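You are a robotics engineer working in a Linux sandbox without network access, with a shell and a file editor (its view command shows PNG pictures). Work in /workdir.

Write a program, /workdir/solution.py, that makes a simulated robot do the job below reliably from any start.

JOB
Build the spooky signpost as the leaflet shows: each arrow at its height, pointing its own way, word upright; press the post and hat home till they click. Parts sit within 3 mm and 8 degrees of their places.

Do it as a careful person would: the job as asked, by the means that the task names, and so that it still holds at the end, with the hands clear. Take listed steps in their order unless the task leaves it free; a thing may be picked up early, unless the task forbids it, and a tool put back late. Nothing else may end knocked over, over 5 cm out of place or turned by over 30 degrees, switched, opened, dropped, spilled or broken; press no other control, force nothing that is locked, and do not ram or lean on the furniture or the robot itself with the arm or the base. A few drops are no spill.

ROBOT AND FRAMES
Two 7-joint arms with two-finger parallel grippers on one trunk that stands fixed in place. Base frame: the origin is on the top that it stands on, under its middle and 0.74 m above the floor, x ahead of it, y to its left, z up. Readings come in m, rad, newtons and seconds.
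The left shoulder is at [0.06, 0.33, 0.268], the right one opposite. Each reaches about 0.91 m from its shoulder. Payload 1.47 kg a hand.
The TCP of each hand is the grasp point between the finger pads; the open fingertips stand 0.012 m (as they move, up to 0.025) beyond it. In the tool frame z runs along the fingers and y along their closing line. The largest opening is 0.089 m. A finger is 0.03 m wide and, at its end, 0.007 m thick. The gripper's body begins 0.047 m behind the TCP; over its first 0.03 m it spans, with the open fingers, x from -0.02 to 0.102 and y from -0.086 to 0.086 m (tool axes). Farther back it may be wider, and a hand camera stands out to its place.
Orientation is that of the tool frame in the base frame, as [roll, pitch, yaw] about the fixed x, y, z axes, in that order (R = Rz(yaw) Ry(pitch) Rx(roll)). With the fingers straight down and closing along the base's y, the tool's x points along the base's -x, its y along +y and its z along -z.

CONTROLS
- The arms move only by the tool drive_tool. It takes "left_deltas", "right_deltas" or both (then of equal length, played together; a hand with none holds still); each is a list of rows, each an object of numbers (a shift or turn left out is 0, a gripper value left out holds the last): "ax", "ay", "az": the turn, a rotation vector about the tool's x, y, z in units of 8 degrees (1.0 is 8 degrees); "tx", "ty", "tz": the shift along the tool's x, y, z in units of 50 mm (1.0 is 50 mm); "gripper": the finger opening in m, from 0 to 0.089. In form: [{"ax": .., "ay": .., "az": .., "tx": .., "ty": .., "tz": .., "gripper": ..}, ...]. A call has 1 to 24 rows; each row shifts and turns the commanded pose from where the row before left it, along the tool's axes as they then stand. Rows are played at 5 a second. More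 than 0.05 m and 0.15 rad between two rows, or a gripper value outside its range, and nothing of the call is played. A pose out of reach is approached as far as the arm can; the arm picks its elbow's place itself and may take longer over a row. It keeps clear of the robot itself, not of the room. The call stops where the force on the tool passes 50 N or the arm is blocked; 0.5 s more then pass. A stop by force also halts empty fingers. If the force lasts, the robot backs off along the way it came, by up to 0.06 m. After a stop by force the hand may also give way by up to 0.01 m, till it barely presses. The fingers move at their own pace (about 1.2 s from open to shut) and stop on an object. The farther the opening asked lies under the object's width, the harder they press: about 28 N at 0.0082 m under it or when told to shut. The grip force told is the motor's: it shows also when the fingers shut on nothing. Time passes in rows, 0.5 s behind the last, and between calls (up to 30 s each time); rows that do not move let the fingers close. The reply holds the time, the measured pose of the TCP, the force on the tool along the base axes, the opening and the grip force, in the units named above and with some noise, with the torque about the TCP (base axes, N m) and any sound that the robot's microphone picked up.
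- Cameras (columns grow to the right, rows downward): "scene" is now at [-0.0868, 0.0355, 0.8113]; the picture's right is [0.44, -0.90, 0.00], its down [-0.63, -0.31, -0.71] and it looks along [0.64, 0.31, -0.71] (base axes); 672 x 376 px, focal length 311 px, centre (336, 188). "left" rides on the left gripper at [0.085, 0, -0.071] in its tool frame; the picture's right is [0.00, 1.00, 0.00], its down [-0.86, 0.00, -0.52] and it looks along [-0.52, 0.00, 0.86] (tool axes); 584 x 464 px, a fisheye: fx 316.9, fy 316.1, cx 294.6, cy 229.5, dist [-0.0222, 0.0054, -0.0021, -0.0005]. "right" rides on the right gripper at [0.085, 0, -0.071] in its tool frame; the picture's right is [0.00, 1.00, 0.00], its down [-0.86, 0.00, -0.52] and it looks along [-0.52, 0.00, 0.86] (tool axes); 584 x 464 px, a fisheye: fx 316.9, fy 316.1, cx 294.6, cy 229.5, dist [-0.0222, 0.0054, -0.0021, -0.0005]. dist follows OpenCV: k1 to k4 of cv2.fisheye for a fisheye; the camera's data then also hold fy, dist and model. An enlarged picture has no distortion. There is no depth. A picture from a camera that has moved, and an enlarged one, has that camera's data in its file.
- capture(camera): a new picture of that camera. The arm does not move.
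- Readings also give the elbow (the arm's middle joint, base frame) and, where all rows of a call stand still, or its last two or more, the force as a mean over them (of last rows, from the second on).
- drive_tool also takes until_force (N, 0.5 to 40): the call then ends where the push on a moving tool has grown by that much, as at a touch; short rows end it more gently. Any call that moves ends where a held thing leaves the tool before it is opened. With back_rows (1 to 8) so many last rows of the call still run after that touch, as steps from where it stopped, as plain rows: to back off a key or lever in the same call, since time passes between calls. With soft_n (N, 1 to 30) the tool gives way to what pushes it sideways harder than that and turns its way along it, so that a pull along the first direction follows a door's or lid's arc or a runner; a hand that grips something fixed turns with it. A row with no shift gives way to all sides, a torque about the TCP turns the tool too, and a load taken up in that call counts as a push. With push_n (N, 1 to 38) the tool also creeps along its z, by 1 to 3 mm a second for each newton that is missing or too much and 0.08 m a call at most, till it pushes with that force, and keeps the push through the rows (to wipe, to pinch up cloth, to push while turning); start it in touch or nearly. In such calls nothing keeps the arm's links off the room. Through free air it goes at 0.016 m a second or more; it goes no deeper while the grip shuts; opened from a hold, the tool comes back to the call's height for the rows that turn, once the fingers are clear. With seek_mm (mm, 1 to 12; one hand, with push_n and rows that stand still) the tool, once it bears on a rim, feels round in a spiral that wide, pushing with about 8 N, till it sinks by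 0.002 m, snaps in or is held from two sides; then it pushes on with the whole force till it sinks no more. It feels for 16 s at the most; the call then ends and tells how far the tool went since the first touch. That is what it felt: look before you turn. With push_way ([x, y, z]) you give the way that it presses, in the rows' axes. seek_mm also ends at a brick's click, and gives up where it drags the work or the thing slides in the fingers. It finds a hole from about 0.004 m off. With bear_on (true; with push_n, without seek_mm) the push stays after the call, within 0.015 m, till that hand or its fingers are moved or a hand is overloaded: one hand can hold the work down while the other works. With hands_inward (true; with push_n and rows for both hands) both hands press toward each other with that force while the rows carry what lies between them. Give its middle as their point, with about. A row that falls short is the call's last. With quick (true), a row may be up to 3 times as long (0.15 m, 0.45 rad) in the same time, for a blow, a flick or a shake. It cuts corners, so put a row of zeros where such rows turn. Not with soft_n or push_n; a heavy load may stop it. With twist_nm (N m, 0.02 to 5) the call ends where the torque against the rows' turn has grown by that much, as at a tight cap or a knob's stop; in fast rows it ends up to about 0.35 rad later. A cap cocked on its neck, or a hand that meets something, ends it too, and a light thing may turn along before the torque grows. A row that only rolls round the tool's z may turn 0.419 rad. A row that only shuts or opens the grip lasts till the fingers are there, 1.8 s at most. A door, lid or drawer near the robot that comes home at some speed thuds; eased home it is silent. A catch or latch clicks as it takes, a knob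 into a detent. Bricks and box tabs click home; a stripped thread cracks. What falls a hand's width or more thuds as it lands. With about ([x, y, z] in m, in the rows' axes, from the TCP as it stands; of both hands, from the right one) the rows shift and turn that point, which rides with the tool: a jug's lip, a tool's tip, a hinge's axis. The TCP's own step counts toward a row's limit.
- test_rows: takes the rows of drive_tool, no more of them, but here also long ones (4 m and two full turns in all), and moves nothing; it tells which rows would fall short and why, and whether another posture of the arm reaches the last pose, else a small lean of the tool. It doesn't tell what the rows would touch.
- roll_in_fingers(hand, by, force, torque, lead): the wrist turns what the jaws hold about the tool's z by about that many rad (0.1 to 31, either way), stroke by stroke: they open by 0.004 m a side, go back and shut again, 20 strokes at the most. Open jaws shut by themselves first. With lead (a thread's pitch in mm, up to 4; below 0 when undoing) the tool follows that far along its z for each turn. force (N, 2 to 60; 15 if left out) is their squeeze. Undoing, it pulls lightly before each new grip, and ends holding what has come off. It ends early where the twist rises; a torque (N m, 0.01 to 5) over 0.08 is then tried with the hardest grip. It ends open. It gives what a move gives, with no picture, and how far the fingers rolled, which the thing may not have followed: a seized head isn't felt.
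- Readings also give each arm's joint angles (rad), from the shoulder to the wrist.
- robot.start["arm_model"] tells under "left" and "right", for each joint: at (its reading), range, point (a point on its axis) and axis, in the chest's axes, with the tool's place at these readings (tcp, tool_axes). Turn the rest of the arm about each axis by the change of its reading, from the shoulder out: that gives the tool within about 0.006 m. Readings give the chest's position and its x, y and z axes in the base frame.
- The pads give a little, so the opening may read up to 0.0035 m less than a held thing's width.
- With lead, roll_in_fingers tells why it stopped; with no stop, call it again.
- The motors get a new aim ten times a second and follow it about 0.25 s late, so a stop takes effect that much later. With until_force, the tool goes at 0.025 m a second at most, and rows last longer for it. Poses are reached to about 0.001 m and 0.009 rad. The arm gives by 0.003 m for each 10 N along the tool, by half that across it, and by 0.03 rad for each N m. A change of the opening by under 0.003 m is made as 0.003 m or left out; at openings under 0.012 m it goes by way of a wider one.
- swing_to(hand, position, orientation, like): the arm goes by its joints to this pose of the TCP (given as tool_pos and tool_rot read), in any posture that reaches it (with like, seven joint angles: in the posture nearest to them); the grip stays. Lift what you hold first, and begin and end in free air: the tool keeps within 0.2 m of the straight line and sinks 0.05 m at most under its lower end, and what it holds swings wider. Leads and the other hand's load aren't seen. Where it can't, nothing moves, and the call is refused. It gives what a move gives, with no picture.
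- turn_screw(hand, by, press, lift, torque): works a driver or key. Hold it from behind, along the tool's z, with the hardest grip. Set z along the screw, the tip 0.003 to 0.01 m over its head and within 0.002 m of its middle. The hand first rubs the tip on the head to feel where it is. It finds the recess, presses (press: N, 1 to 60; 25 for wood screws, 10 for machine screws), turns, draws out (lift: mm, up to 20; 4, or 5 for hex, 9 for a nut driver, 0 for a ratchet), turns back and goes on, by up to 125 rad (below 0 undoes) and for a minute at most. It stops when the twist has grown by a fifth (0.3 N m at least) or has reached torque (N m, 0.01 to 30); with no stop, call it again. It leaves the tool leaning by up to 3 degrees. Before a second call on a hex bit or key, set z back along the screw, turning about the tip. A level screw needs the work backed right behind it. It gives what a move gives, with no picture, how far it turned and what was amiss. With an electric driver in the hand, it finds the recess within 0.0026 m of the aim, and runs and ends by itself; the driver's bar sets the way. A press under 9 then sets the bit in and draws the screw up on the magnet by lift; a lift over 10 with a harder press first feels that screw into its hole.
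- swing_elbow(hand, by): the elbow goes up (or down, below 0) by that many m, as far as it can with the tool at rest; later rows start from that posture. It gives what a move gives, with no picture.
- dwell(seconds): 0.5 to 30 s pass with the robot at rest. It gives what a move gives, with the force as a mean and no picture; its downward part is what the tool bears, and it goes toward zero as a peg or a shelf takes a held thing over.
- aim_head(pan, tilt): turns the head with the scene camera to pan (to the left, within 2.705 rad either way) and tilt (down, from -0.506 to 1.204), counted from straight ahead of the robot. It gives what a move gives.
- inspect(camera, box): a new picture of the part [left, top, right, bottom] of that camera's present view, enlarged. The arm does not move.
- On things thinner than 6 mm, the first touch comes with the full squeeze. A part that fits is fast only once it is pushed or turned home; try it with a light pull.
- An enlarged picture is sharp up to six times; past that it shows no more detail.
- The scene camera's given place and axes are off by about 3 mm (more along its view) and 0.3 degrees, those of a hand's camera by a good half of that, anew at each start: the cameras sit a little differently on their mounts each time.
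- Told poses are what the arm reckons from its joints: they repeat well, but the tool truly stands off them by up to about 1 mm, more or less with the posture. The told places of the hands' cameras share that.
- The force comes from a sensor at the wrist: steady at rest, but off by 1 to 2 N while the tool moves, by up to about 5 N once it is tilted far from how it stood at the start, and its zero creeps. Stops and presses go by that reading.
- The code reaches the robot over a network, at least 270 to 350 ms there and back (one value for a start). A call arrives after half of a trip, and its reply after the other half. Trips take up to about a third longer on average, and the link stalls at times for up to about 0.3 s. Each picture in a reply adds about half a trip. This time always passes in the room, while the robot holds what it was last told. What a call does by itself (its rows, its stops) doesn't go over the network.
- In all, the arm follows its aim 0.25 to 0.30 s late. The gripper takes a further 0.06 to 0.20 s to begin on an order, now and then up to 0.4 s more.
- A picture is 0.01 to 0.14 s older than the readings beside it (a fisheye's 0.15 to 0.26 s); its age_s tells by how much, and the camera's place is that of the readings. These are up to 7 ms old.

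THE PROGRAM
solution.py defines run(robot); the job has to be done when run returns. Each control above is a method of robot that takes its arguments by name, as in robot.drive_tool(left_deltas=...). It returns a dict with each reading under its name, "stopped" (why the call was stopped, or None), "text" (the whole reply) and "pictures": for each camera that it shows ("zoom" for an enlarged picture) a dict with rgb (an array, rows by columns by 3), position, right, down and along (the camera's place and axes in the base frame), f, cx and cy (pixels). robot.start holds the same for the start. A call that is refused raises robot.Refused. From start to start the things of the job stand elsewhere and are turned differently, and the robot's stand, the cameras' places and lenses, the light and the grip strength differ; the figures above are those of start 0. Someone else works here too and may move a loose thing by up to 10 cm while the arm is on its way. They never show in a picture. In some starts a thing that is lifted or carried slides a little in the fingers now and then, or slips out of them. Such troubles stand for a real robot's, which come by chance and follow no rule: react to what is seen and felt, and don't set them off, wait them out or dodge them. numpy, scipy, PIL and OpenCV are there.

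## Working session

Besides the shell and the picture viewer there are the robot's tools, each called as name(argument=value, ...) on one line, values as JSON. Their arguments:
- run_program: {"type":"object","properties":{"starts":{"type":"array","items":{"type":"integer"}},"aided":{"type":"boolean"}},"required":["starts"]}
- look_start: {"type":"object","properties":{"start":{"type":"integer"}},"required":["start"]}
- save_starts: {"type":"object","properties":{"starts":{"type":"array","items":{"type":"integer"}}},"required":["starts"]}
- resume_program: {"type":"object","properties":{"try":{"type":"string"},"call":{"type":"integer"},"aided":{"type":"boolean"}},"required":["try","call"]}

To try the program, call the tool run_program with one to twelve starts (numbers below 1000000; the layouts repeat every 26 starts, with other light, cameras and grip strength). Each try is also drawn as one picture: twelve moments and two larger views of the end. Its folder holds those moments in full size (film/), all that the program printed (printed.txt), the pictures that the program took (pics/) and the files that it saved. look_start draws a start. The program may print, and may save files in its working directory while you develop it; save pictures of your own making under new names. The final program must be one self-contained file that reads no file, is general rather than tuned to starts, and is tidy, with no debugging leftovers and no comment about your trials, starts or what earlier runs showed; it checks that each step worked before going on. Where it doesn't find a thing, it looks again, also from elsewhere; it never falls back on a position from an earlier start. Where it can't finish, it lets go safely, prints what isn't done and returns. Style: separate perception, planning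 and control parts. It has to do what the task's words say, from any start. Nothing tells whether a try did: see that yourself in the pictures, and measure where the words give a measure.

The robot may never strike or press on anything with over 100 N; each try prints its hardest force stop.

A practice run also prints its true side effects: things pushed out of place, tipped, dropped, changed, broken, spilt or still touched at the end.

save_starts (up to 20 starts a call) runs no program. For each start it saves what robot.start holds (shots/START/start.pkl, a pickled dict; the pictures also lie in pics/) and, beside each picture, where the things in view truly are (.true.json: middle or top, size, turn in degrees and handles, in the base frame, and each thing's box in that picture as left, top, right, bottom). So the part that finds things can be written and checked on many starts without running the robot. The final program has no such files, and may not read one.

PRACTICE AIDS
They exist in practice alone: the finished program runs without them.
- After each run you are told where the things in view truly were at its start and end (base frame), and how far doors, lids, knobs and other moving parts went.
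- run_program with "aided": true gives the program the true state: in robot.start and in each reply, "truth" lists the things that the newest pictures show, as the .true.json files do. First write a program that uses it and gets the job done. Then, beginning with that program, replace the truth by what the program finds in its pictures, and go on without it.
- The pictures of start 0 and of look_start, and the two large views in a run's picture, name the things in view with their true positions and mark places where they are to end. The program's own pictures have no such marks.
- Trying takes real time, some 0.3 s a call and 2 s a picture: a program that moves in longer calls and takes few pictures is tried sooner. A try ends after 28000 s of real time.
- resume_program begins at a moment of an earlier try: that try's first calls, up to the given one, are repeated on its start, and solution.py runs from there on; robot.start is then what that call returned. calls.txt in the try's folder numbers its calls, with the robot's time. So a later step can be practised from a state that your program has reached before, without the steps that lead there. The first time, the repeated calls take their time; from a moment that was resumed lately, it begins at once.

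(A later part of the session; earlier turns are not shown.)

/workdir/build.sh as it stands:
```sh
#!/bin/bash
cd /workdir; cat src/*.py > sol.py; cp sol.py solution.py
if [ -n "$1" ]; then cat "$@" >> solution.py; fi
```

```bash
cd /workdir && cat src/60_grips.py src/70_control.py
```

```text
HOVER, LIFT = 55 * MM, 10 * MM
SLIDE_COST = 1 / (25 * MM)


@dataclass
class Grip:
    """The tool's pose in a part's frame and the part's width there."""
    tool: np.ndarray
    width: float
    cost: float = 0.0


@dataclass
class Target:
    """Where a part may be let go: poses with their costs, the straight way down to them and the most it may slide."""
    poses: np.ndarray
    costs: np.ndarray
    entry: float
    slide: float = 0.0
    final: bool = False
    tilt_cost: float = 1.0


@dataclass
class Pick:
    """The part's pose, its grip, the tool's pose for it and the opening on the way there."""
    part: np.ndarray
    grip: Grip
    tool: np.ndarray
    opening: float


@dataclass
class Place:
    """The part's pose and how far above it the fingers let go."""
    part: np.ndarray
    slide: float
    target: Target


def hand_view(tool, opening):
    """A stand-in for the picture that the hand would take."""
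    return Picture(None, tool @ pose(CAMERA_AT), None, tool, opening)


@functools.cache
def grips_of(kind):
    """The grips whose pads cover enough of a pinch and leave the camera a view of the part's lower end."""
    grips = []
    socket = kind.shape.cloud[np.linalg.norm(kind.shape.cloud, axis=1) < 20 * MM][::10]
    outside = thinned(kind.shape.cloud, 2.5 * MM)
    for pinch, pitch in ((pinch, pitch) for pinch in kind.pinches for pitch in pinch.pitches):
        approach = pose(turn=pinch.axis * pitch * DEG)[:3, :3] @ np.cross(pinch.axis, X)
        touched = np.array(list(itertools.product(np.linspace(-1, 1, 7), repeat=3))) * pinch.half_size
        for side in (1, -1) if kind.symmetry == 1 or pinch.axis is Z else (1,):
            centred = frame(np.array(pinch.middle) * MM, np.cross(side * pinch.axis, approach), approach)
            local = touched @ centred[:3, :3]
            for offset, inset in itertools.product((0, -6, 6, -10, 10, -12, 12), (1, 2.2, 3.4, 5.5, 8.3, 12, 18)):
                to_side, to_tip = 16 - np.abs(local[:, 0] + offset), inset - local[:, 2]
                share = np.mean((to_side > 0.5) & (to_tip > 0.5) & (to_side + to_tip > 3.5))
                if share > 0.4:
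                    tool = centred @ pose((-offset * MM, 0, inset * MM - fingertip(pinch.width * MM)))
                    cost = pinch.cost + 2 * (1 - share) + abs(offset) / 30 + 0.5 * max(0, 1 - inset / 12)
                    if (behind_hand(socket, hand_view(tool, pinch.width * MM)).mean() < 0.5
                            and hand_gap(tool, (pinch.width + 3) * MM, outside) > 0.9 * MM):
                        grips.append(Grip(tool, pinch.width * MM, cost))
    return grips


def seat_target(scene, part):
    poses = np.array([scene.goal(part) @ spin for spin in part.kind.spins])
    slide = 0 if part.clicks else max(0, part.entry - 16 * MM)
    return Target(poses, np.zeros(len(poses)), part.entry, slide, final=True, tilt_cost=3 if part.clicks else 0.7)


def layover_target(space, part):
    """Places on the freest spot of the mat; the part had better not lie as it lay before."""
    scene = space.scene
    spots = apply(scene.board, [(u, v, 0.02) for u in np.arange(-0.17, 0.18, 0.02) for v in np.arange(-0.15, 0.03, 0.02)])
    room = np.minimum(space.tree.query(spots)[0], 0.1) - np.abs(np.linalg.norm(spots - SHOULDER, axis=1) - 0.53) / 6
    options = [(scene.resting(part.shape, heading @ turn, spots[np.argmax(room)]), cost)
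               for turn, cost in part.kind.layovers for heading in tipped(*range(0, 360, 20), axis=Z)]
    options = [(place, cost) for place, cost in options
               if space.tree.query(apply(place, part.shape.cloud))[0].min() > 6 * MM] or options
    costs = [cost + 5 * sum(part.kind.turn_apart(place, earlier) < 60 * DEG for earlier in part.taken_from)
             for place, cost in options]
    return Target(np.array([place for place, _ in options]), np.array(costs), 15 * MM)


def pose_costs(space, tools, opening, tilt_cost=1.0):
    """What reach, tilt and the ground make of tool poses."""
    costs = np.full(tools.shape[:-2], np.inf)
    usable = tilt(tools) < 75 * DEG
    batches = np.array_split(tools[usable], 1 + usable.sum() // 2000)
    usable[usable] = np.concatenate([space.above_ground(batch, opening) for batch in batches]) > 1.3 * MM
    costs[usable] = strain(tools[usable]) + tilt_cost * (tilt(tools[usable]) / (30 * DEG)) ** 2
    return costs


def cheapest(bounds, judge, enough=0.4, below=np.inf):
    """The (cost, result) that is about the cheapest; judge(index, limit) never gives less than the index's bound."""
    best = (below, None)
    for index in np.argsort(bounds, kind='stable'):
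        if bounds[index] + enough >= best[0]:
            break
        cost, result = judge(index, best[0])
        if cost < best[0]:
            best = (cost, result)
    return best if best[1] is not None else (np.inf, None)


def released(width):
    return width + 9 * MM


def plan_place(space, grip, target, below=np.inf):
    """The cost and the best way of bringing a gripped part to a target."""
    tools = target.poses @ grip.tool
    bounds = target.costs + pose_costs(space, tools, grip.width, target.tilt_cost)
    opened = released(grip.width)
    slides = np.arange(0, target.slide + MM, 5 * MM)
    if target.slide:
        post = apply(target.poses[0], np.outer(np.linspace(0, target.entry, 40), Z))
        slides = list(itertools.dropwhile(
            lambda slide: hand_gap(shifted(tools[0], Z * slide), grip.width, post) < 10 * MM, slides))
    bounds += slides[0] * SLIDE_COST if len(slides) else np.inf

    def judge(index, limit):
        def above(height):
            return shifted(tools[index], Z * height)

        def gap_at(height):
            return min(space.hand_gap(above(height), opening) for opening in (grip.width, opened))

        slide = next((slide for slide in slides if bounds[index] + (slide - slides[0]) * SLIDE_COST < limit
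                      and gap_at(slide) > (3 * MM if slide else MM)), None)
        if slide is None:
            return np.inf, None
        top = above(target.entry + 25 * MM)
        way = [gap_at(height) for height in np.arange(slide + 6 * MM, target.entry + 15 * MM, 12 * MM)]
        way += [space.hand_gap(backed(above(slide), length * MM), opened) for length in (8, 20, 40)]
        cost = bounds[index] + (slide - slides[0]) * SLIDE_COST + strain(top) + squeeze_cost(min(way), 2.5 * MM, 5 * MM)
        cost += squeeze_cost(min(space.arm_gap(above(slide)), space.arm_gap(top)), 5 * MM, 30 * MM)
        return cost, Place(target.poses[index], slide, target)
    return cheapest(bounds, judge, below=below)


def lifted(tool, height):
    """The two poses by which a gripped part is taken away."""
    up = shifted(tool, Z * height)
    return up, backed(up, HOVER - LIFT)


def judge_pick(space, part, place, grip, tool, lift):
    """The cost of the room round a pick, and the pick."""
    own = apply(place, part.shape.cloud)
    sideways = abs(math.sin(angle(tool[:3, 1], (place @ grip.tool)[:3, 1]))) * 40 * MM
    best = (np.inf, None)
    for room, cost in ((16 * MM, 0), (8 * MM, 0.8)):
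        opening = grip.width + room + sideways
        gap = space.hand_gap(tool, opening)
        if gap < 2.5 * MM or best[0] <= cost or space.above_ground(tool, opening) < MM:
            continue
        way = [backed(tool, length) for length in (0, 12 * MM, 30 * MM, HOVER)]
        if min(hand_gap(step, opening, own) for step in way) < 0.9 * MM:
            continue
        gap = min(gap, *(space.hand_gap(step, opening) for step in way[1:]),
                  *(space.hand_gap(step, grip.width) for step in lifted(tool, lift)))
        cost += squeeze_cost(gap, 2.5 * MM, 12 * MM)
        if cost < best[0]:
            best = (cost, Pick(place, grip, tool, opening))
    if best[1] is None:
        return best
    return best[0] + strain(backed(tool, HOVER)) + squeeze_cost(space.arm_gap(tool), 5 * MM, 30 * MM), best[1]


def plan_pick(space, part, target, lift, leans=(0,), near=None):
    """The best pick, if any, from which the part can be brought to the target.

    A lean tips the tool sideways to reach farther; near is a tool pose to stay close to.
    """
    grips = grips_of(part.kind)
    places = np.array([part.pose @ spin for spin in part.kind.spins for _ in leans])
    tips = np.array([turned(np.eye(4), X * lean * DEG, Z * 0.017) for _ in part.kind.spins for lean in leans])
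    in_part = np.array([grip.tool for grip in grips])[:, None]
    tools = places @ in_part @ tips
    pick_bounds, place_bounds = np.zeros(tools.shape[:2]), np.zeros(len(grips))
    for width in {grip.width for grip in grips}:
        these = np.array([grip.width == width for grip in grips])
        pick_bounds[these] = pose_costs(space, tools[these], width) + np.tile(np.abs(leans) / 8, part.kind.symmetry)
        these &= np.isfinite(pick_bounds).any(1)
        costs = pose_costs(space, target.poses @ in_part[these], width, target.tilt_cost)
        place_bounds[these] = np.min(costs + target.costs, 1)
    if near is not None:
        pick_bounds += 0.5 * np.linalg.norm(tools[..., :3, :3] - near[:3, :3], axis=(2, 3)).clip(0, 1.5)

    def judge(index, limit):
        grip = grips[index]
        limit -= grip.cost
        place_cost, _ = plan_place(space, grip, target, below=limit - pick_bounds[index].min())
        if place_cost == np.inf:
            return np.inf, None

        def judge_spin(spin, _):
            cost, pick = judge_pick(space, part, places[spin], grip, tools[index, spin], lift)
            return cost + pick_bounds[index, spin], pick
        pick_cost, pick = cheapest(pick_bounds[index], judge_spin, 0.2, limit - place_cost)
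        return grip.cost + pick_cost + place_cost, pick
    return cheapest(np.array([grip.cost for grip in grips]) + pick_bounds.min(1) + place_bounds, judge)[1]


def choose_pick(scene, part, near=None):
    """A pick that leads to the part's seat, else one that leads to a better place on the mat."""
    space, leans = Space(scene, part), (0, -10, 10, -20, 20, -30, 30)
    seat, lift = seat_target(scene, part), scene.lift(part)
    pick = plan_pick(space, part, seat, lift, near=near) or plan_pick(space, part, seat, lift, leans, near)
    pick = pick or plan_pick(space, part, layover_target(space, part), lift, leans, near)
    if pick is None:
        raise Trouble('there is no way to grip it')
    return pick


def plan_delivery(scene, to_seat):
    """The best way to the seat for the held part, if that is asked for and there is one, else to a place on the mat."""
    space = Space(scene)
    place = plan_place(space, scene.grip, seat_target(scene, scene.held))[1] if to_seat else None
    place = place or plan_place(space, scene.grip, layover_target(space, scene.held))[1]
    if place is None:
        raise Trouble('there is no way to put it down')
    return place


def standoff(scene, place):
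    """A tool pose near the start of the way down, from which the camera sees past the held part to where it goes."""
    space, width = Space(scene), scene.grip.width
    mouth = apply(place.part, [(x, y, place.target.entry - z) for x in (-6 * MM, 6 * MM) for y in (-6 * MM, 6 * MM)
                               for z in (0, 8 * MM)])

    def cost(tool):
        view = hand_view(tool, width)
        hidden = behind_hand(mouth, view) | behind_shape(mouth, view.eye, *scene.load(tool)[0])
        return 4 * hidden.mean() + strain(tool) + squeeze_cost(space.free_gap(tool, width), 6 * MM, 18 * MM)
    above = shifted(place.part @ scene.grip.tool, Z * (place.target.entry + 22 * MM))
    shifts = [np.zeros(3)] + [turn[:3, 0] * size * MM for turn in tipped(*range(0, 360, 45), axis=Z) for size in (15, 30)]
    return min((shifted(above, shift) for shift in shifts), key=lambda tool: cost(tool) + distance(tool, above) / 0.06)


def way_out(space, tool, opening):
    """Poses that take the open hand away from the things till there is room to open it wide."""
    path = []
    while len(path) < 40 and space.free_gap(tool, WIDE_OPEN) < 20 * MM:
        ways = (-tool[:3, 2], Z, unit(Z - tool[:3, 2]))
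        tool = max((shifted(tool, way * 8 * MM) for way in ways),
                   key=lambda step: min(space.hand_gap(step, opening), 3 * MM))
        path.append(tool)
    return path


# ========================================================================================= control

def tool_pose(reading, side):
    return pose(reading[side + '_tool_pos'], Rotation.from_euler('xyz', reading[side + '_tool_rot']).as_rotvec())


def camera_pose(shot):
    return frame(shot['position'], shot['right'], shot['along'])


def lens_of(shot):
    return {key: shot[key] for key in ('f', 'fy', 'cx', 'cy', 'dist') if key in shot}


def rows_along(start, path):
    """The rows of drive_tool that lead through these poses."""
    rows = []
    for a, b in zip([start, *path], path):
        values = np.r_[apply(inverse(a), b[:3, 3]) / 0.05, turn_between(a, b) / (8 * DEG)]
        rows.append(dict(zip(('tx', 'ty', 'tz', 'ax', 'ay', 'az'), values.tolist())))
    return rows


class Hand:
    """One arm with its gripper and its camera.

    tool        where the middle between the fingers is; it lies off the TCP as told by finger_error
    aim         the pose that the arm is told to hold
    clicked     whether a catch has been heard to take
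    """

    def __init__(self, robot, side):
        self.robot, self.side = robot, side
        self.clicked, self.finger_error = False, np.eye(4)
        self.take(robot.start)
        self.aim, self.force_zero = self.tool, np.zeros(3)
        shot = robot.start['pictures'][side]
        self.told_mount = inverse(self.tool) @ camera_pose(shot)
        self.mount_error = np.eye(4)
        self.size = np.array(shot['rgb'].shape[1::-1])
        self.lens = lens_of(shot)

    def take(self, reading):
        self.reading = reading
        self.tool = tool_pose(reading, self.side) @ self.finger_error
        self.opening = float(np.clip(reading[self.side + '_grip_width'], 0, WIDE_OPEN))
        self.listen(reading)

    def listen(self, reading):
        for sound in re.findall('snap|click|pop', str(reading.get('heard'))):
            self.clicked = sound != 'pop'

    def told(self, tool):
        """A pose as the robot would tell it."""
        return tool @ inverse(self.finger_error)

    def correct_fingers(self, offset):
        correction = pose(Y * offset)
        self.finger_error, self.tool, self.aim = self.finger_error @ correction, self.tool @ correction, self.aim @ correction

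    @property
    def height(self):
        return self.tool[2, 3]

    def drive(self, rows, **options):
        """Plays rows and tells whether they ran to their end."""
        for first in range(0, len(rows), 24):
            self.take(self.robot.drive_tool(**{self.side + '_deltas': rows[first:first + 24]}, **options))
            stopped = self.reading['stopped']
            if stopped:
                self.aim = self.tool
                if 'left the tool' in stopped:
                    raise Slipped('it slipped out of the fingers')
                return False
        return True

    def travel(self, path, pause=0, **options):
        """Leads the aim through a path; tells whether it got to the end."""
        rows, self.aim = rows_along(self.told(self.aim), [*map(self.told, path)]) + [{}] * pause, path[-1]
        return self.drive(rows, **options)

    def follow(self, path):
        """Moves through free air and comes to rest."""
        if not self.travel(sweep(self.aim, path[0]) + path[1:], pause=1):
            raise Trouble(f"the hand was stopped ({self.reading['stopped']})")
        if distance(self.tool, path[-1]) > 10 * MM:
            self.aim = self.tool
            raise Trouble('the hand did not get there')
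        self.aim = halfway(self.aim, self.tool)

    def move(self, goal, step=0.02):
        self.follow(sweep(self.aim, goal, step))

    def settle(self, goal):
        """Moves to a pose nearby and takes out what is left of the way."""
        for _ in range(3):
            self.move(goal)
            if distance(self.tool, goal) < 0.5 * MM:
                return

    @property
    def elbow(self):
        return np.array(self.reading[self.side + '_elbow'])

    def wall_gap(self):
        return wall_gap(self.elbow, unit(np.cross(self.elbow - SHOULDER, Posture(self.tool).wrist - SHOULDER)))

    def tuck_elbow(self):
        """Brings an arm that has drifted back to the posture that the plans count on; needs free air."""
        posture = Posture(self.aim)
        for _ in range(4):
            angles = np.array(self.reading[self.side + '_joint angles'])
            if -0.07 < (self.elbow - posture.elbow) @ posture.left < 0.015 and -0.15 < angles[2] < 0.55 and angles[5] > 0:
                return
            lean = angles[2] + np.clip((0.25 if angles[1] < -0.15 else 0.05) - angles[2], -0.3, 0.3)
            like = [-bearing(posture.wrist) - lean, angles[1], lean, angles[3], posture.twist, posture.bend, posture.roll]
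            try:
                self.take(self.robot.swing_to(hand=self.side, position=self.told(self.aim)[:3, 3].tolist(),
                                              orientation=Rotation.from_matrix(self.aim[:3, :3]).as_euler('xyz').tolist(),
                                              like=[float(value) for value in like]))
            except self.robot.Refused:
                return

    def feel(self, shift, step, force=5.0):
        """Shifts the tool in steps till it meets something; tells whether it went all the way."""
        return self.travel(sweep(self.aim, shifted(self.aim, shift), step), until_force=force)

    def force(self):
        """The force on the tool at rest, counted from the last tare."""
        self.drive([{}] * 3)
        return np.array(self.reading[self.side + '_force']) - self.force_zero

    def tare(self):
        self.force_zero = self.force_zero + self.force()

    def give_way(self):
        """Yields to what pushes the tool sideways; gives the force that it felt."""
        force = self.force()
        sideways = np.linalg.norm(force[:2])
        if sideways > 1:
            self.travel([shifted(self.aim, unit(force * (1, 1, 0)) * min(0.22 * sideways, 1.5) * MM)])
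        return force

    def ease_down(self, height, stride, limit=7.0):
        """Lowers the tool to a height stride by stride, giving way sideways; tells whether it got there."""
        force, stalls = np.zeros(3), 0
        while self.height > height + 0.8 * MM and not self.clicked:
            before = self.height
            self.feel(-Z * min(stride, before - height), max(stride / 5, 1.2 * MM), max(2.0, limit - max(force[2], 0)))
            force = self.give_way()
            if before - self.height < 0.7 * MM:
                stalls += 1 if np.linalg.norm(force[:2]) > 1 else 2
            if stalls > 3:
                return False
        return True

    def peck(self):
        """Lifts the held part off a rim and sets it down a little aside, round and round; tells whether it sank in."""
        rim = self.tool
        for count in range(1, 15):
            aside = pose(turn=Z * 2.4 * count)[:3, 0] * 0.55 * MM * math.sqrt(count)
            self.move(shifted(rim, aside + Z * 2.5 * MM))
            self.feel(-Z * 6.5 * MM, 1.2 * MM, 4)
            if self.height < rim[2, 3] - 2.5 * MM:
                return True
        return False

    def press(self):
        """Presses down harder and harder till there is a click or the force is as high as it may be."""
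        force = np.zeros(3)
        for _ in range(30):
            if self.clicked or force[2] > 44 or not self.travel([shifted(self.aim, -Z * (2.5 if force[2] < 32 else 1) * MM)]):
                break
            force = self.give_way()
        self.travel(sweep(self.aim, self.tool, 5 * MM))

    def set_opening(self, opening):
        self.drive([{'gripper': float(np.clip(opening, 0, WIDE_OPEN))}])

    def picture(self, reply, name):
        shot = reply['pictures'][name]
        self.listen(reply)
        self.tool = camera_pose(shot) @ inverse(self.told_mount) @ self.finger_error
        return Picture(np.asarray(shot['rgb']), camera_pose(shot) @ self.mount_error, lens_of(shot), self.tool, self.opening)

    def capture(self):
        return self.picture(self.robot.capture(camera=self.side), self.side)

    def zoom(self, points, border=0.0):
        """An enlarged picture of these points, with a border in metres."""
        view = Picture(None, self.told(self.tool) @ self.told_mount @ self.mount_error, self.lens)
        pixels = view.project(points)
        low, high = pixels.min(0), pixels.max(0)
        half = (high - low).max() / 2 + border * self.lens['f'] / np.linalg.norm(np.mean(points, 0) - view.eye)
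        half = np.clip(half, 49, 170)
        middle = np.clip((low + high) / 2, half, self.size - half)
        box = [int(value) for value in (*(middle - half), *(middle + half))]
        return self.picture(self.robot.inspect(camera=self.side, box=box), 'zoom')
```

```bash
cd /workdir && cat src/80_job.py; cat t_rec.py; cat lg.sh; cat dev_log.py dev_drop.py cfg.py
```

```text
# ========================================================================================= the job

LOOKOUTS = ((0.47, 0.35, 0.46), (0.5, 0.15, 0.46), (0.45, 0.5, 0.46))
OUTLOOKS = ((0, -0.07), (0.15, -0.08), (-0.17, -0.1), (-0.05, -0.17), (-0.3, 0.1), (0.1, 0))
PARKING = np.array([0.36, -0.36, 0.33])
ATTEMPTS = 12


class Scout:
    """Takes the hand's camera to where it sees what is asked for and keeps the scene up to date."""

    def __init__(self, hand, scene):
        self.hand, self.scene = hand, scene

    def go(self, tool):
        """Takes the hand to a pose through free air, minding the elbow on the way."""
        hand, space = self.hand, Space(self.scene)
        path = space.route(hand.tool, tool, hand.opening)
        while path:
            if space.free_gap(hand.tool, hand.opening) > 15 * MM:
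                hand.tuck_elbow()
            count = int(np.clip((hand.wall_gap() - 0.02) / 0.012, 2, 12))
            hand.follow(path[:count])
            path = path[count:]

    def zoom(self, points, border=0.0):
        picture = self.hand.zoom(points, border)
        picture.load = self.scene.load(picture.tool)
        return picture

    def view(self, points, slant, range_, border, without=None, **wishes):
        """An enlarged picture of these points from a good viewpoint."""
        middle = (points.min(0) + points.max(0)) / 2
        self.go(Space(self.scene, without).viewpoint(middle, slant, range_, self.hand.tool, self.hand.opening, **wishes))
        return self.zoom(points, border)

    def find_kit(self):
        """Finds the mat, what lies on it and how the camera and the fingers sit on the hand."""
        scene, hand = self.scene, self.hand
        for eye in LOOKOUTS:
            tool = downward((0, 0, 0), 110 * DEG) @ pose(turn=Y * 15 * DEG)
            self.go(raised(hand.tool, 0.33))
            self.go(shifted(tool, eye - apply(tool, CAMERA_AT)))
            board = find_board(hand.capture())
            if board.score > SURE:
                break
        else:
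            raise Hopeless('the kit is not to be seen')
        scene.board = level(board.pose, 0)
        scene.post.pose = scene.board @ HOLDER
        self.search(lambda: scene.base is not None and self.calibrate_camera(), 'the base')
        hand.set_opening(20 * MM)
        hand.correct_fingers(finger_offset(hand.zoom(apply(hand.tool, [(0.016, 0, 0)]), 32 * MM)))
        hand.set_opening(WIDE_OPEN)
        self.survey(OUTLOOKS[0])

    def calibrate_camera(self):
        """Looks at the base from all sides; tells whether the pictures agree."""
        scene, hand = self.scene, self.hand
        pictures = [self.view(apply(scene.base, BASE.cloud), 22 * DEG, 0.2, 8 * MM, heading=heading * DEG)
                    for heading in (-110, -20, 70, 140)]
        error, base = calibrate(pictures, scene.base, scene.others())
        if base.score < 0.4:
            scene.base = None
            return False
        hand.mount_error = error
        ways = [level(base.pose, MAT_TOP) @ turn for turn in tipped(0, 180, axis=Z)]
        scene.base = max(ways, key=lambda way: agreement(pictures, PEG, way, scene.others()))
        return True

    def search(self, found, name):
        """Surveys the table from one place after the other till found() holds."""
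        for outlook in OUTLOOKS:
            try:
                self.survey(outlook)
                if found():
                    return
            except Slipped:
                raise
            except Trouble as trouble:
                print(f'Looking for {name}: {trouble}.')
        raise Hopeless(f'{name} is not to be seen')

    def survey(self, outlook):
        """Looks down on the table round a spot of the mat and notes where the base and the loose parts are."""
        scene, hand, spot = self.scene, self.hand, np.r_[outlook, 0]
        heading = math.atan2(-scene.board[1, 1], -scene.board[0, 1])
        self.go(Space(scene).viewpoint(apply(scene.board, spot), 8 * DEG, 0.42, hand.tool, hand.opening, heading=heading))
        corners = np.array([(-0.11, -0.11, 0), (0.11, -0.11, 0), (0.11, 0.11, 0), (-0.11, 0.11, 0)])
        pictures = [hand.capture()] + [self.zoom(apply(scene.board, spot + (u, v, 0) + corners))
                                       for u in (-0.2, 0, 0.2) for v in (0.1, -0.1)]
        survey = Survey(from_above(pictures, scene.board, spot[:2] - (0.33, 0.21), spot[:2] + (0.33, 0.21)), scene)
        survey.note_board()
        survey.note_signpost()
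        survey.note_loose_parts()

    def look_closely(self, part):
        """A picture that confirms how a loose part lies; it is searched for if it is not where it was."""
        used = []
        for _ in range(4):
            if part.pose is None:
                self.search(lambda: part.pose is not None, 'it')
            points = apply(part.pose, part.shape.cloud)
            picture = self.view(points, 35 * DEG, 0.12 + 0.85 * np.max(part.shape.high - part.shape.low), 12 * MM, part,
                                subject=points[::len(points) // 40], face=part.word and part.pose[:3, 1], used=used)
            used.append(self.hand.tool)
            fit = locate_loose(picture, self.scene, part)
            part.pose = fit.pose if fit.score > SURE else None
            if part.pose is None:
                continue
            lead = word_lead(picture, part.word, part.pose) if part.word else 1
            if abs(lead) > 0.08:
                part.pose = part.pose if lead > 0 else flipped(part.pose)
                return picture
        raise Trouble('it is not seen well enough')

    def look_again(self, part, earlier):
        """Refines a part's pose with a new picture."""
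        picture = self.zoom(apply(part.pose, part.shape.cloud), 12 * MM)
        part.pose = locate_again(earlier, picture, part.shape, part.pose, self.scene.things(part))
        if part.pose is None:
            raise Trouble('it is no longer where it was')

    def look_at_load(self):
        """Measures how the held part sits in the fingers; gives its pose if it is seen well."""
        hand, scene = self.hand, self.scene
        hand.drive([{}])
        if hand.opening < scene.grip.width - 4 * MM:
            raise Slipped('it is no longer in the fingers')
        shape, expected = scene.load(np.eye(4))[0]
        for border in (10 * MM, 35 * MM):
            fit = locate_held(hand.zoom(apply(hand.tool @ expected, shape.cloud), border), shape, expected, scene.things())
            if fit.score > SURE:
                scene.grip = Grip(inverse(fit.pose), hand.opening)
                return hand.tool @ fit.pose
        return None

    def look_at_mouth(self, part):
        """Corrects the signpost's place by the spot that a held part goes to; tells whether it was seen."""
        scene = self.scene
        mouth = apply(scene.goal(part), Z * part.entry)
        size = 25 * MM if part.on_post else 60 * MM
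        picture = self.zoom(mouth + np.array([-Z, Z * 0.2]) * size * part.on_post, size)
        fit = locate(picture, Group(scene.signpost(), mouth), [np.eye(4)], 8 * MM, SHIFTED, scene.others())
        if fit.score < SURE:
            return False
        scene.move_signpost(fit.pose)
        if part.on_post:
            fit = refine([picture], POST, scene.post.pose, SHIFTED * (1, 1, 1, 1, 1, 0.01), scene.things(scene.post),
                         spans=(3.5, 2.2, 1.5, 1.5))
            if fit.score > SURE:
                scene.move_signpost(fit.pose @ inverse(scene.post.pose))
        return True

    def look_at_signpost(self, part, used=()):
        """Corrects the signpost's place from the side; it is searched for if it is not where it was."""
        scene = self.scene
        for _ in range(3):
            subject = apply(scene.goal(part), part.shape.cloud)
            points = np.concatenate([apply(scene.base, BASE.cloud), [apply(scene.base, Z * (POST_TOP + 0.03))]])
            picture = self.view(points, 55 * DEG, 0.3, 5 * MM, part, subject=subject[::len(subject) // 40], used=used)
            group = Group(scene.signpost(), apply(scene.base, Z * 0.06))
            fit = locate(picture, group, [np.eye(4)], 15 * MM, FLAT, scene.others())
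            if fit.score > 0.45:
                scene.move_signpost(level(fit.pose, 0))
                return picture
            used = [*used, self.hand.tool]
            self.survey(OUTLOOKS[0])
        raise Trouble('the signpost is not seen well enough')

    def look_at_seat(self, part):
        """The part's pose if it is seen on its seat or on the way down to it."""
        scene, used = self.scene, []
        for _ in range(2):
            whole = self.look_at_signpost(part, used)
            goal, others = scene.goal(part), scene.things(part)
            close = self.zoom(apply(goal, part.shape.cloud), 12 * MM)
            fit = locate(close, part.shape, [goal @ spin for spin in seen_spins(part.kind)], 0, THREADED, others)
            if fit.score < 0.6:
                guesses = [shifted(goal, Z * height) for height in np.arange(2 * MM, part.entry + 5 * MM, 2 * MM)]
                fit = best_fit([fit, locate(whole, part.shape, guesses, 2 * MM, THREADED, others)])
            if fit.score > SURE:
                return fit.pose
            used.append(self.hand.tool)
        return None


class Job:
    """Fetches, fits and checks the parts in the leaflet's order."""

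    def __init__(self, robot):
        self.robot, self.scene = robot, Scene()
        self.hand = Hand(robot, 'left')
        self.scout = Scout(self.hand, self.scene)

    def build(self):
        scene, step = self.scene, 'the kit'
        try:
            self.park_right_arm()
            self.hand.set_opening(WIDE_OPEN)
            self.scout.find_kit()
            for part in [*scene.parts, scene.pumpkin]:
                step = f'the {part.name}'
                self.complete(part)
        except (Trouble, self.robot.Refused) as trouble:
            print(f'Giving up on {step}: {trouble}.')
        self.leave()
        missing = [part.name for part in scene.parts if not part.done]
        print('Not done: ' + ', '.join(missing) + '.' if missing else 'The signpost is built.')

    def park_right_arm(self):
        right = Hand(self.robot, 'right')
        up = shifted(right.tool, Z * max(0, PARKING[2] - right.height))
        stops = [*np.linspace(right.tool[:3, 3], up[:3, 3], 6), *np.linspace(up[:3, 3], PARKING, 18)]
        right.travel([shifted(up, stop - up[:3, 3]) for stop in stops])

    def complete(self, part):
        """Brings a part onto its seat, or makes sure that it still is there, trying anew when a step fails."""
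        scene = self.scene
        perhaps_home, part.done, self.hand.clicked = part.done, False, False
        for _ in range(ATTEMPTS):
            try:
                if scene.held is None:
                    self.clear_hand()
                    if perhaps_home and self.check(part):
                        return
                    perhaps_home = False
                    self.grasp(part)
                perhaps_home = True
                perhaps_home = self.fit(part)
            except Hopeless:
                raise
            except Trouble as trouble:
                print(f'The {part.name}: {trouble}.')
                if isinstance(trouble, Slipped):
                    scene.held = part.pose = None
        raise Hopeless('too many attempts have failed')

    def clear_hand(self):
        """Draws the empty hand away from the things and opens it wide."""
        path = way_out(Space(self.scene), self.hand.tool, self.hand.opening)
        if path:
            self.hand.follow(path)
        self.hand.set_opening(WIDE_OPEN)

    def check(self, part):
        """Looks whether the part is home."""
        part.pose = self.scout.look_at_seat(part)
        if part.pose is not None:
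            goal = self.scene.goal(part)
            offset, turn = distance(part.pose, goal), part.kind.turn_apart(part.pose, goal)
            part.done = offset < 2.5 * MM and turn < 6 * DEG and self.hand.clicked >= part.clicks
        return part.done

    def grasp(self, part):
        """Finds a part and grips it."""
        hand, scene = self.hand, self.scene
        earlier = self.scout.look_closely(part)
        pick = choose_pick(scene, part)
        self.scout.go(backed(pick.tool, HOVER))
        self.scout.look_again(part, earlier)
        pick = choose_pick(scene, part, near=pick.tool)
        hand.set_opening(pick.opening)
        self.scout.go(backed(pick.tool, HOVER))
        hand.settle(backed(pick.tool, HOVER))
        reached = hand.feel(pick.tool[:3, 2] * (HOVER - 2 * MM), 5 * MM)
        if reached:
            hand.settle(pick.tool)
            hand.set_opening(pick.grip.width - 9 * MM)
        if not reached or abs(hand.opening - pick.grip.width) > 3.5 * MM:
            hand.set_opening(pick.opening)
            hand.move(backed(pick.tool, HOVER))
            raise Trouble('the fingers did not get hold of it' if reached else 'something is in the way of the fingers')
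        missed = apply(inverse(pick.tool), hand.tool[:3, 3]) * (1, 0, 1)
        scene.held, scene.grip = part, Grip(pick.grip.tool @ pose(missed), hand.opening)
        part.taken_from.append(part.pose)

    def fit(self, part):
        """Takes the gripped part to its seat and tells so, or puts it down where it can be gripped better."""
        hand, scene = self.hand, self.scene
        if part.pose is not None and part.clicks and distance(part.pose, scene.goal(part)) < part.entry - 3 * MM:
            hand.tare()
            hand.press()
            self.let_go(scene.goal(part))
            return True
        if part.pose is not None:
            up, away = lifted(hand.tool, scene.lift(part))
            part.pose = None
            hand.follow(sweep(hand.tool, up, 10 * MM) + sweep(up, away, 15 * MM))
        seen = self.scout.look_at_load() is not None
        for attempt in range(10):
            place = plan_delivery(scene, to_seat=seen and attempt < 7)
            self.scout.go(standoff(scene, place))
            planned = place.part @ scene.grip.tool
            seen = self.scout.look_at_load() is not None
            if place.target.final and not (seen and self.aim_at_seat(place)):
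                continue
            goal = place.part @ scene.grip.tool
            if distance(goal, planned) < 4 * MM and np.linalg.norm(turn_between(goal, planned)) < 3 * DEG and self.lower(place):
                self.let_go(shifted(place.part, Z * place.slide))
                return place.target.final
        raise Trouble('it could not be put down')

    def aim_at_seat(self, place):
        """Corrects a place by what is seen of the signpost; tells whether it was about where it should be."""
        scene, before = self.scene, self.scene.base
        if not self.scout.look_at_mouth(scene.held):
            self.scout.look_at_signpost(scene.held)
            return False
        place.part = scene.base @ inverse(before) @ place.part
        return True

    def lower(self, place):
        """Lowers the held part, pressing it home if it is one that clicks; tells whether it can be let go."""
        hand, part, goal, entry = self.hand, self.scene.held, place.part @ self.scene.grip.tool, place.target.entry
        start = shifted(goal, Z * (entry + 14 * MM))
        hand.move(start)
        hand.settle(shifted(goal, Z * (entry + 4 * MM)))
        hand.tare()
        mouth, end, depth = goal[2, 3] + entry, goal[2, 3] + place.slide, min(10 * MM, entry / 2)
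        free = hand.ease_down(max(end, mouth - 12 * MM), 4 * MM)
        if not free and place.target.final and hand.height > mouth - depth:
            free = hand.peck() and hand.ease_down(max(end, mouth - 12 * MM), 4 * MM)
        if free:
            hand.ease_down(end, 25 * MM)
        if not place.target.final:
            return True
        if not hand.clicked and not self.has_entered(place, depth):
            hand.move(shifted(hand.tool, Z * (start[2, 3] - hand.height)), 5 * MM)
            return False
        if part.clicks:
            hand.press()
        return True

    def has_entered(self, place, depth):
        """Looks whether the held part is in line with its seat and at least so deep in."""
        seen = self.scout.look_at_load()
        held = self.scene.load(self.hand.tool)[0][1] if seen is None else seen
        offset = apply(inverse(place.part), held[:3, 3])
        return np.linalg.norm(offset[:2]) < 4.5 * MM and offset[2] < place.target.entry - depth

    def let_go(self, place):
        scene = self.scene
        self.hand.set_opening(released(scene.grip.width))
        scene.held.pose, scene.held = place, None

    def leave(self):
        """Puts down what is still held and takes the hand up and away."""
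        hand, scene = self.hand, self.scene
        try:
            if scene.held is not None:
                with contextlib.suppress(Trouble):
                    self.scout.go(standoff(scene, plan_delivery(scene, to_seat=False)))
                    hand.feel(-Z * hand.height, 5 * MM)
                self.let_go(None)
            if scene.board is not None:
                self.clear_hand()
                self.scout.go(raised(hand.tool, 0.3))
        except (Trouble, self.robot.Refused) as trouble:
            print(f'The hand could not be taken away: {trouble}.')


def run(robot):
    Job(robot).build()
import t_plan
from t_plan import *
def rest_after(sc,p,place):
    t=angle(place[:3,2],Z)/DEG;spot=apply(place,p.shape.middle)
    if t<46: return sc.resting(p.shape,level(place,0),spot)
    return sc.resting(p.shape,place,spot)
def case(seed,which):
    rng=t_plan.rng=np.random.default_rng(seed);sc=scene_of(seed%26)
    k=which[rng.integers(len(which))]
    for p in sc.parts[:k]: p.pose=sc.goal(p);p.done=True
    p=sc.parts[k];a=p.pose[:3,3].copy();sp=Space(sc,p)
    rests=list(p.kind.rests)
    while True:
        r=rng.integers(1,len(rests)) if rng.random()<.8 else 0
        spot=a+(sc.base[:3,3]-a)*rng.uniform(0,1)+rng.normal(0,.03,3)
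        pl=sc.resting(p.shape,pose(turn=Z*rng.uniform(0,7))@rests[r],spot);fl=False
        if p.kind is ARROWS and rng.random()<.5: pl=flipped(pl);fl=True
        pts=apply(pl,p.shape.cloud);g=sc.ground(pts)
        if cKDTree(np.concatenate([apply(q,s.cloud) for s,q in sc.things(p) if s is not BASE])).query(pts)[0].min()>.002 and (np.mean(g==BASE_TOP) in (0,1)) and -.2<apply(inverse(sc.board),spot)[1] and apply(inverse(sc.board),pts)[:,1].max()<.122 and not(k==0 and r==0): break
    p.pose=pl;return sc,p,'%d %s rest%d%s at %s'%(seed,p.name,r,'F' if fl else '',(apply(inverse(sc.board),spot)[:2]*1000).round())
if __name__=='__main__':
  which=[int(c) for c in sys.argv[1]]
  for seed in (range(int(sys.argv[2]),int(sys.argv[3])) if len(sys.argv)==4 else map(int,sys.argv[2].split(','))):
    sc,p,o=case(seed,which);t0=time.time()
    for step in range(5):
        try:
            pick=choose_pick(sc,p);sc.held,sc.grip=p,pick.grip;a=lifted(pick.tool,sc.lift(p))[1];p.taken_from.append(p.pose);p.pose=None
            pl=plan_delivery(sc,True);b=standoff(sc,pl);sp=Space(sc);r=sp.route(a,b,pick.grip.width);sc.held=None
            o+=' | w%.0f t%.0f>%.0f top%.0f %s'%(pick.grip.width*1000,tilt(pick.tool)/DEG,tilt(pl.part@pick.grip.tool)/DEG,max(map(sp.load_height,r))*1000,'SEAT' if pl.target.final else 'lay%.0f'%(angle(pl.part[:3,2],Z)/DEG))
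            if pl.target.final: break
            p.pose=rest_after(sc,p,pl.part)
        except Trouble as e: o+=' | FAIL %s'%e;break
    else: o+=' LOOP'
    print(o,'%.0fs'%(time.time()-t0),flush=True)
#!/bin/bash
# brief log: lg.sh RUN START [from-part]
grep -v "picture #\|give_way\|plan_deliv\|  locate in\|^.* route \| find [^m]\|fit True\|grasp None\|drive 1 {} pos.*w [0-9.]*  $" /workdir/runs/$(printf %03d $1)_start$2/log.txt | sed -n "/${3:-.}/,\$p" | cut -c1-${W:-150}


# ---- development hooks (not part of the final program)
import pickle as _pk, time as _time, traceback as _tb, os as _os
np.set_printoptions(precision=1, suppress=True, linewidth=200)
_S = dict(call=0, pic=0, t=0.0, truth={}, job=None)
_log = open('log.txt', 'w')
def _say(*a):
    print('%6.1f c%d' % (_S['t'], _S['call']), *a, file=_log, flush=True)
def _show(T, ref=None):
    A = T if ref is None else inverse(ref) @ T
    return '%s ypr%s' % (A[:3, 3] * 1000, Rotation.from_matrix(A[:3, :3]).as_euler('ZYX', degrees=True))
class _Robot:
    def __init__(s, r): s._r = r; s.start = r.start; s.Refused = r.Refused
    def __getattr__(s, name):
        f = getattr(s._r, name)
        def g(**k):
            r = f(**k); _S['call'] += 1; _S['t'] = r.get('time', _S['t']) or _S['t']
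            if r.get('truth'): _S['truth'] = r['truth']
            if name == 'drive_tool':
                o = {a: b for a, b in k.items() if 'deltas' not in a}; rows = k.get('left_deltas') or k.get('right_deltas')
                if 'push_n' in o or r['stopped'] or r.get('heard') or 0 <= rows[0].get('gripper', 1) < 0.02:
                    _say('  drive', len(rows), {a: (np.round(b, 2).tolist()) for a, b in o.items()}, 'pos', np.array(r['left_tool_pos']) * 1000, 'F', np.array(r['left_force']), 'w %.1f' % (r['left_grip_width'] * 1000), 'STOP ' + r['stopped'].split(': ', 1)[-1][:50] if r['stopped'] else '', 'HEARD %s' % r['heard'] if r.get('heard') else '')
                    if 'push_n' in o: _say('    ', [l for l in r['text'].split('\n') if not l.startswith(('left_', 'right_', 'chest', 'head', 'time'))][:4])
            if name in ('drive_tool', 'swing_to') and _S['job']:
                q = np.array(r['left_joint angles']); e = np.array(r['left_elbow']); P = Posture(tool_pose(r, 'left'))
                v = wall_gap(e, unit(np.cross(e - SHOULDER, P.wrist - SHOULDER))); _S['v'] = min(_S.get('v', 1), v); _S['sw'] = _S.get('sw', 0) + (name == 'swing_to')
                if v < 0.02 or abs(q[6]) > 3 or q[5] < 0.25 or abs(q[2]) > 1: _say('  ', name, 'q', np.round(q, 2).tolist(), 'wall %.3f' % v, 'aside %.0f' % ((e - P.elbow) @ P.left * 1000), r['stopped'] or '', 'off', (tool_pose(r, 'left') - _S['job'].hand.aim)[:3, 3] * 1000)
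            return r
        return g
def _wrap(owner, name, after=None, before=None):
    f = getattr(owner, name) if owner else globals()[name]
    def g(*a, **k):
        if before: before(*a, **k)
        t = _time.process_time()
        try: r = f(*a, **k)
        except Exception as e:
            _say(name, 'raised', repr(e)); raise
        if after: _say(name, after(r, *a, **k), '(%.1fs)' % (_time.process_time() - t))
        return r
    if owner: setattr(owner, name, g)
    else: globals()[name] = g
def _keep(r, hand, *shot):
    _S['pic'] += 1; r.number = _S['pic']; j = _S['job']
    if j is not None:
        sc = j.scene; _os.makedirs('pk', exist_ok=True)
        _pk.dump(dict(jpg=cv2.imencode('.jpg', r.rgb[:, :, ::-1], [1, 97, cv2.IMWRITE_JPEG_SAMPLING_FACTOR, cv2.IMWRITE_JPEG_SAMPLING_FACTOR_444])[1], camera=r.camera, lens=r.lens, tool=r.tool, opening=r.opening, board=sc.board, base=sc.base,
                      parts=[(p.pose, p.done) for p in sc.parts], grip=None if sc.held is None else (sc.grip.tool, sc.grip.width), held=None if sc.held is None else sc.parts.index(sc.held), truth=_S['truth'], call=_S['call']), open('pk/%03d.pkl' % _S['pic'], 'wb'))
    return '#%d' % _S['pic']
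_NAMES = {id(ARROW): 'arrow sign', id(RING): 'spacer ring', id(HAT): 'witch hat', id(PUMPKIN): 'ghost pumpkin', id(POST): 'square post', id(BASE): 'signpost base'}
def _err(shape, place):
    c = apply(place, shape.middle); t = [t for t in _S['truth'] if t['name'] == _NAMES.get(id(shape))]
    if not t: return ''
    t = min(t, key=lambda t: np.linalg.norm(c - t['centre']))
    return 'ERR%s tilt %.1f/%.1f' % ((c - t['centre']) * 1000, angle(place[:3, 2], Z) / DEG, t.get('tilt', -1))
def _fit(r, *a, **k):
    shape = next((s for s in a if isinstance(s, Shape)), None) or next((p.shape for p in a if isinstance(p, Part)), None)
    if isinstance(shape, Group): return 'group %.2f shift%s turn %.2f' % (r.score, (apply(r.pose, shape.middle) - shape.middle) * 1000, turn_between(np.eye(4), r.pose)[2] / DEG)
    return '%.2f %s %s' % (r.score, _show(r.pose), _err(shape, r.pose) if shape else '')
_wrap(Hand, 'picture', _keep)
_wrap(None, 'find_board', _fit)
_wrap(None, 'calibrate', lambda r, *a: 'mount %s base %.2f %s' % (_show(r[0]), r[1].score, _err(BASE, r[1].pose)))
_wrap(None, 'locate_loose', _fit)
_wrap(None, 'locate_held', lambda r, p, s, e, *o: '%.2f change %s %s' % (r.score, _show(r.pose, e), _err(s, p.tool @ r.pose)))
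_wrap(None, 'choose_pick', lambda r, sc, p, *a, **k: 'w%.0f open %.0f tilt %.0f cost %.1f inpart %s' % (r.grip.width * 1000, r.opening * 1000, tilt(r.tool) / DEG, r.grip.cost, _show(r.grip.tool)))
_wrap(None, 'plan_delivery', lambda r, sc, **k: 'final %s slide %.0f tilt %.0f' % (r.target.final, r.slide * 1000, tilt(r.part @ sc.grip.tool) / DEG))
_wrap(Survey, 'note_board', lambda r, s: _show(s.scene.board, s.scene.base if s.scene.base is not None else np.eye(4)))
_wrap(Survey, 'find', lambda r, s, kind, col, *a: col + ' ' + ' '.join('%.2f%s' % (f.score, apply(f.pose, kind.shape.middle) * 1000) for f in r))
_wrap(Scout, 'look_at_mouth', lambda r, s, p: '%s post %s' % (r, _err(POST, s.scene.post.pose) if p.on_post else _err(BASE, s.scene.base)))
_wrap(Scout, 'look_again', lambda r, s, p, e: '%s %s' % (_show(p.pose), _err(p.shape, p.pose)))
_wrap(Scout, 'look_at_seat', lambda r, s, p: 'None' if r is None else _show(r, s.scene.goal(p)) + _err(p.shape, r))
_wrap(Job, 'complete', before=lambda s, p: _say('=====', p.name))
_wrap(Job, 'lower', lambda r, s, pl: '%s at %s slide %.0f' % (r, (s.hand.tool - pl.part @ s.scene.grip.tool)[:3, 3] * 1000, pl.slide * 1000), lambda s, pl: _S.update(goal=pl.part @ s.scene.grip.tool))
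_wrap(Hand, 'peck', lambda r, h: '%s at %s' % (r, (h.tool - _S['goal'])[:3, 3] * 1000))
_wrap(None, 'word_lead', lambda r, *a: '%.2f' % r)
_wrap(None, 'finger_offset', lambda r, *a: '%.2f' % (r * 1000))
_wrap(Space, 'route', lambda r, s, a, b, o: 'n %d load %d top %.0f rises at %.0f from end' % (len(r), len(s.load), max(t[2, 3] for t in r) * 1000, next((np.linalg.norm((t - b)[:2, 3]) * 1000 for t in r if t[2, 3] > a[2, 3] + 0.04), -1)))
_wrap(Hand, 'give_way', lambda r, h: 'at %s F %s' % ((h.tool - _S.get('goal', h.tool))[:3, 3] * 1000, r))
for _n in ('grasp', 'fit', 'check'): _wrap(Job, _n, lambda r, *a: r)
_locate = locate
def locate(picture, shape, *a, **k):
    r = _locate(picture, shape, *a, **k)
    if _tb.extract_stack()[-2].name.startswith(('look', 'note')): _say('  locate in', _tb.extract_stack()[-2].name, _fit(r, shape))
    return r
def run(robot):
    job = Job(_Robot(robot)); _S['job'] = job
    try: job.build()
    except Exception:
        _say(_tb.format_exc()); print('CRASH', _tb.format_exc()[-300:])
    _say('end; cpu %.0f, wall gap %.3f, swings %d' % (_time.process_time(), _S.get('v', 0), _S.get('sw', 0)))

# ---- fault injection: every part is dropped once on its way; post and pumpkin are aimed a little off
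_rng = np.random.default_rng(SEED)
_F = dict(armed=False, dropped=set(), left=None)
_go = Scout.go
def _go2(s, tool):
    sc = s.scene
    if sc.held is not None and sc.held.name not in _F['dropped'] and sc.held.name in DROP:
        _F['dropped'].add(sc.held.name)
        path = Space(sc).route(s.hand.tool, tool, s.hand.opening)
        k = max(1, int(len(path) * _rng.uniform(*SHARE)))
        for first in range(0, k, 12):
            s.hand.tuck_elbow(); s.hand.follow(path[first:min(k, first + 12)])
        w = sc.grip.width
        _say('INJECT drop', sc.held.name, 'at', _show(sc.load(s.hand.tool)[0][1], sc.board))
        try: s.hand.set_opening(w + 8 * MM)
        except Slipped: pass
        s.hand.set_opening(w - 9 * MM)
        raise Slipped('it slipped out of the fingers (injected)')
    return _go(s, tool)
Scout.go = _go2
_aim = Job.aim_at_seat
def _aim2(s, place):
    r = _aim(s, place)
    if r and s.scene.held.name in OFF and ('off', s.scene.held.name) not in _F['dropped']:
        _F['dropped'].add(('off', s.scene.held.name))
        d = pose(turn=Z * _rng.uniform(0, 7))[:3, 0] * OFF[s.scene.held.name] * MM
        _say('INJECT offset', d * 1000); place.part = shifted(place.part, d)
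    return r
Job.aim_at_seat = _aim2
_run = run
def run(robot):
    global _rng
    _rng = np.random.default_rng(SEED + int(abs(robot.start['left_tool_pos'][0] + 3 * robot.start['right_tool_pos'][1]) * 1e5))
    _run(robot)

SEED = 1; SHARE = (0.1, 1.0)
DROP = {'post','pumpkin','green arrow','first ring','purple arrow','second ring','orange arrow','third ring','yellow arrow','hat'}
OFF = {'post': 1.2, 'pumpkin': 1.6}
```

```bash
cd /workdir && cp -r src bak/src_ctx7_start && ./build.sh dev_log.py && python -c "import ast;ast.parse(open('solution.py').read())" && ls runs | tail -5; df -h /workdir | tail -1
```

```text
024_start87
024_start88
024_start89
024_start90
024_start91
/dev/vda        252G  3.5G   78G   5% /
```

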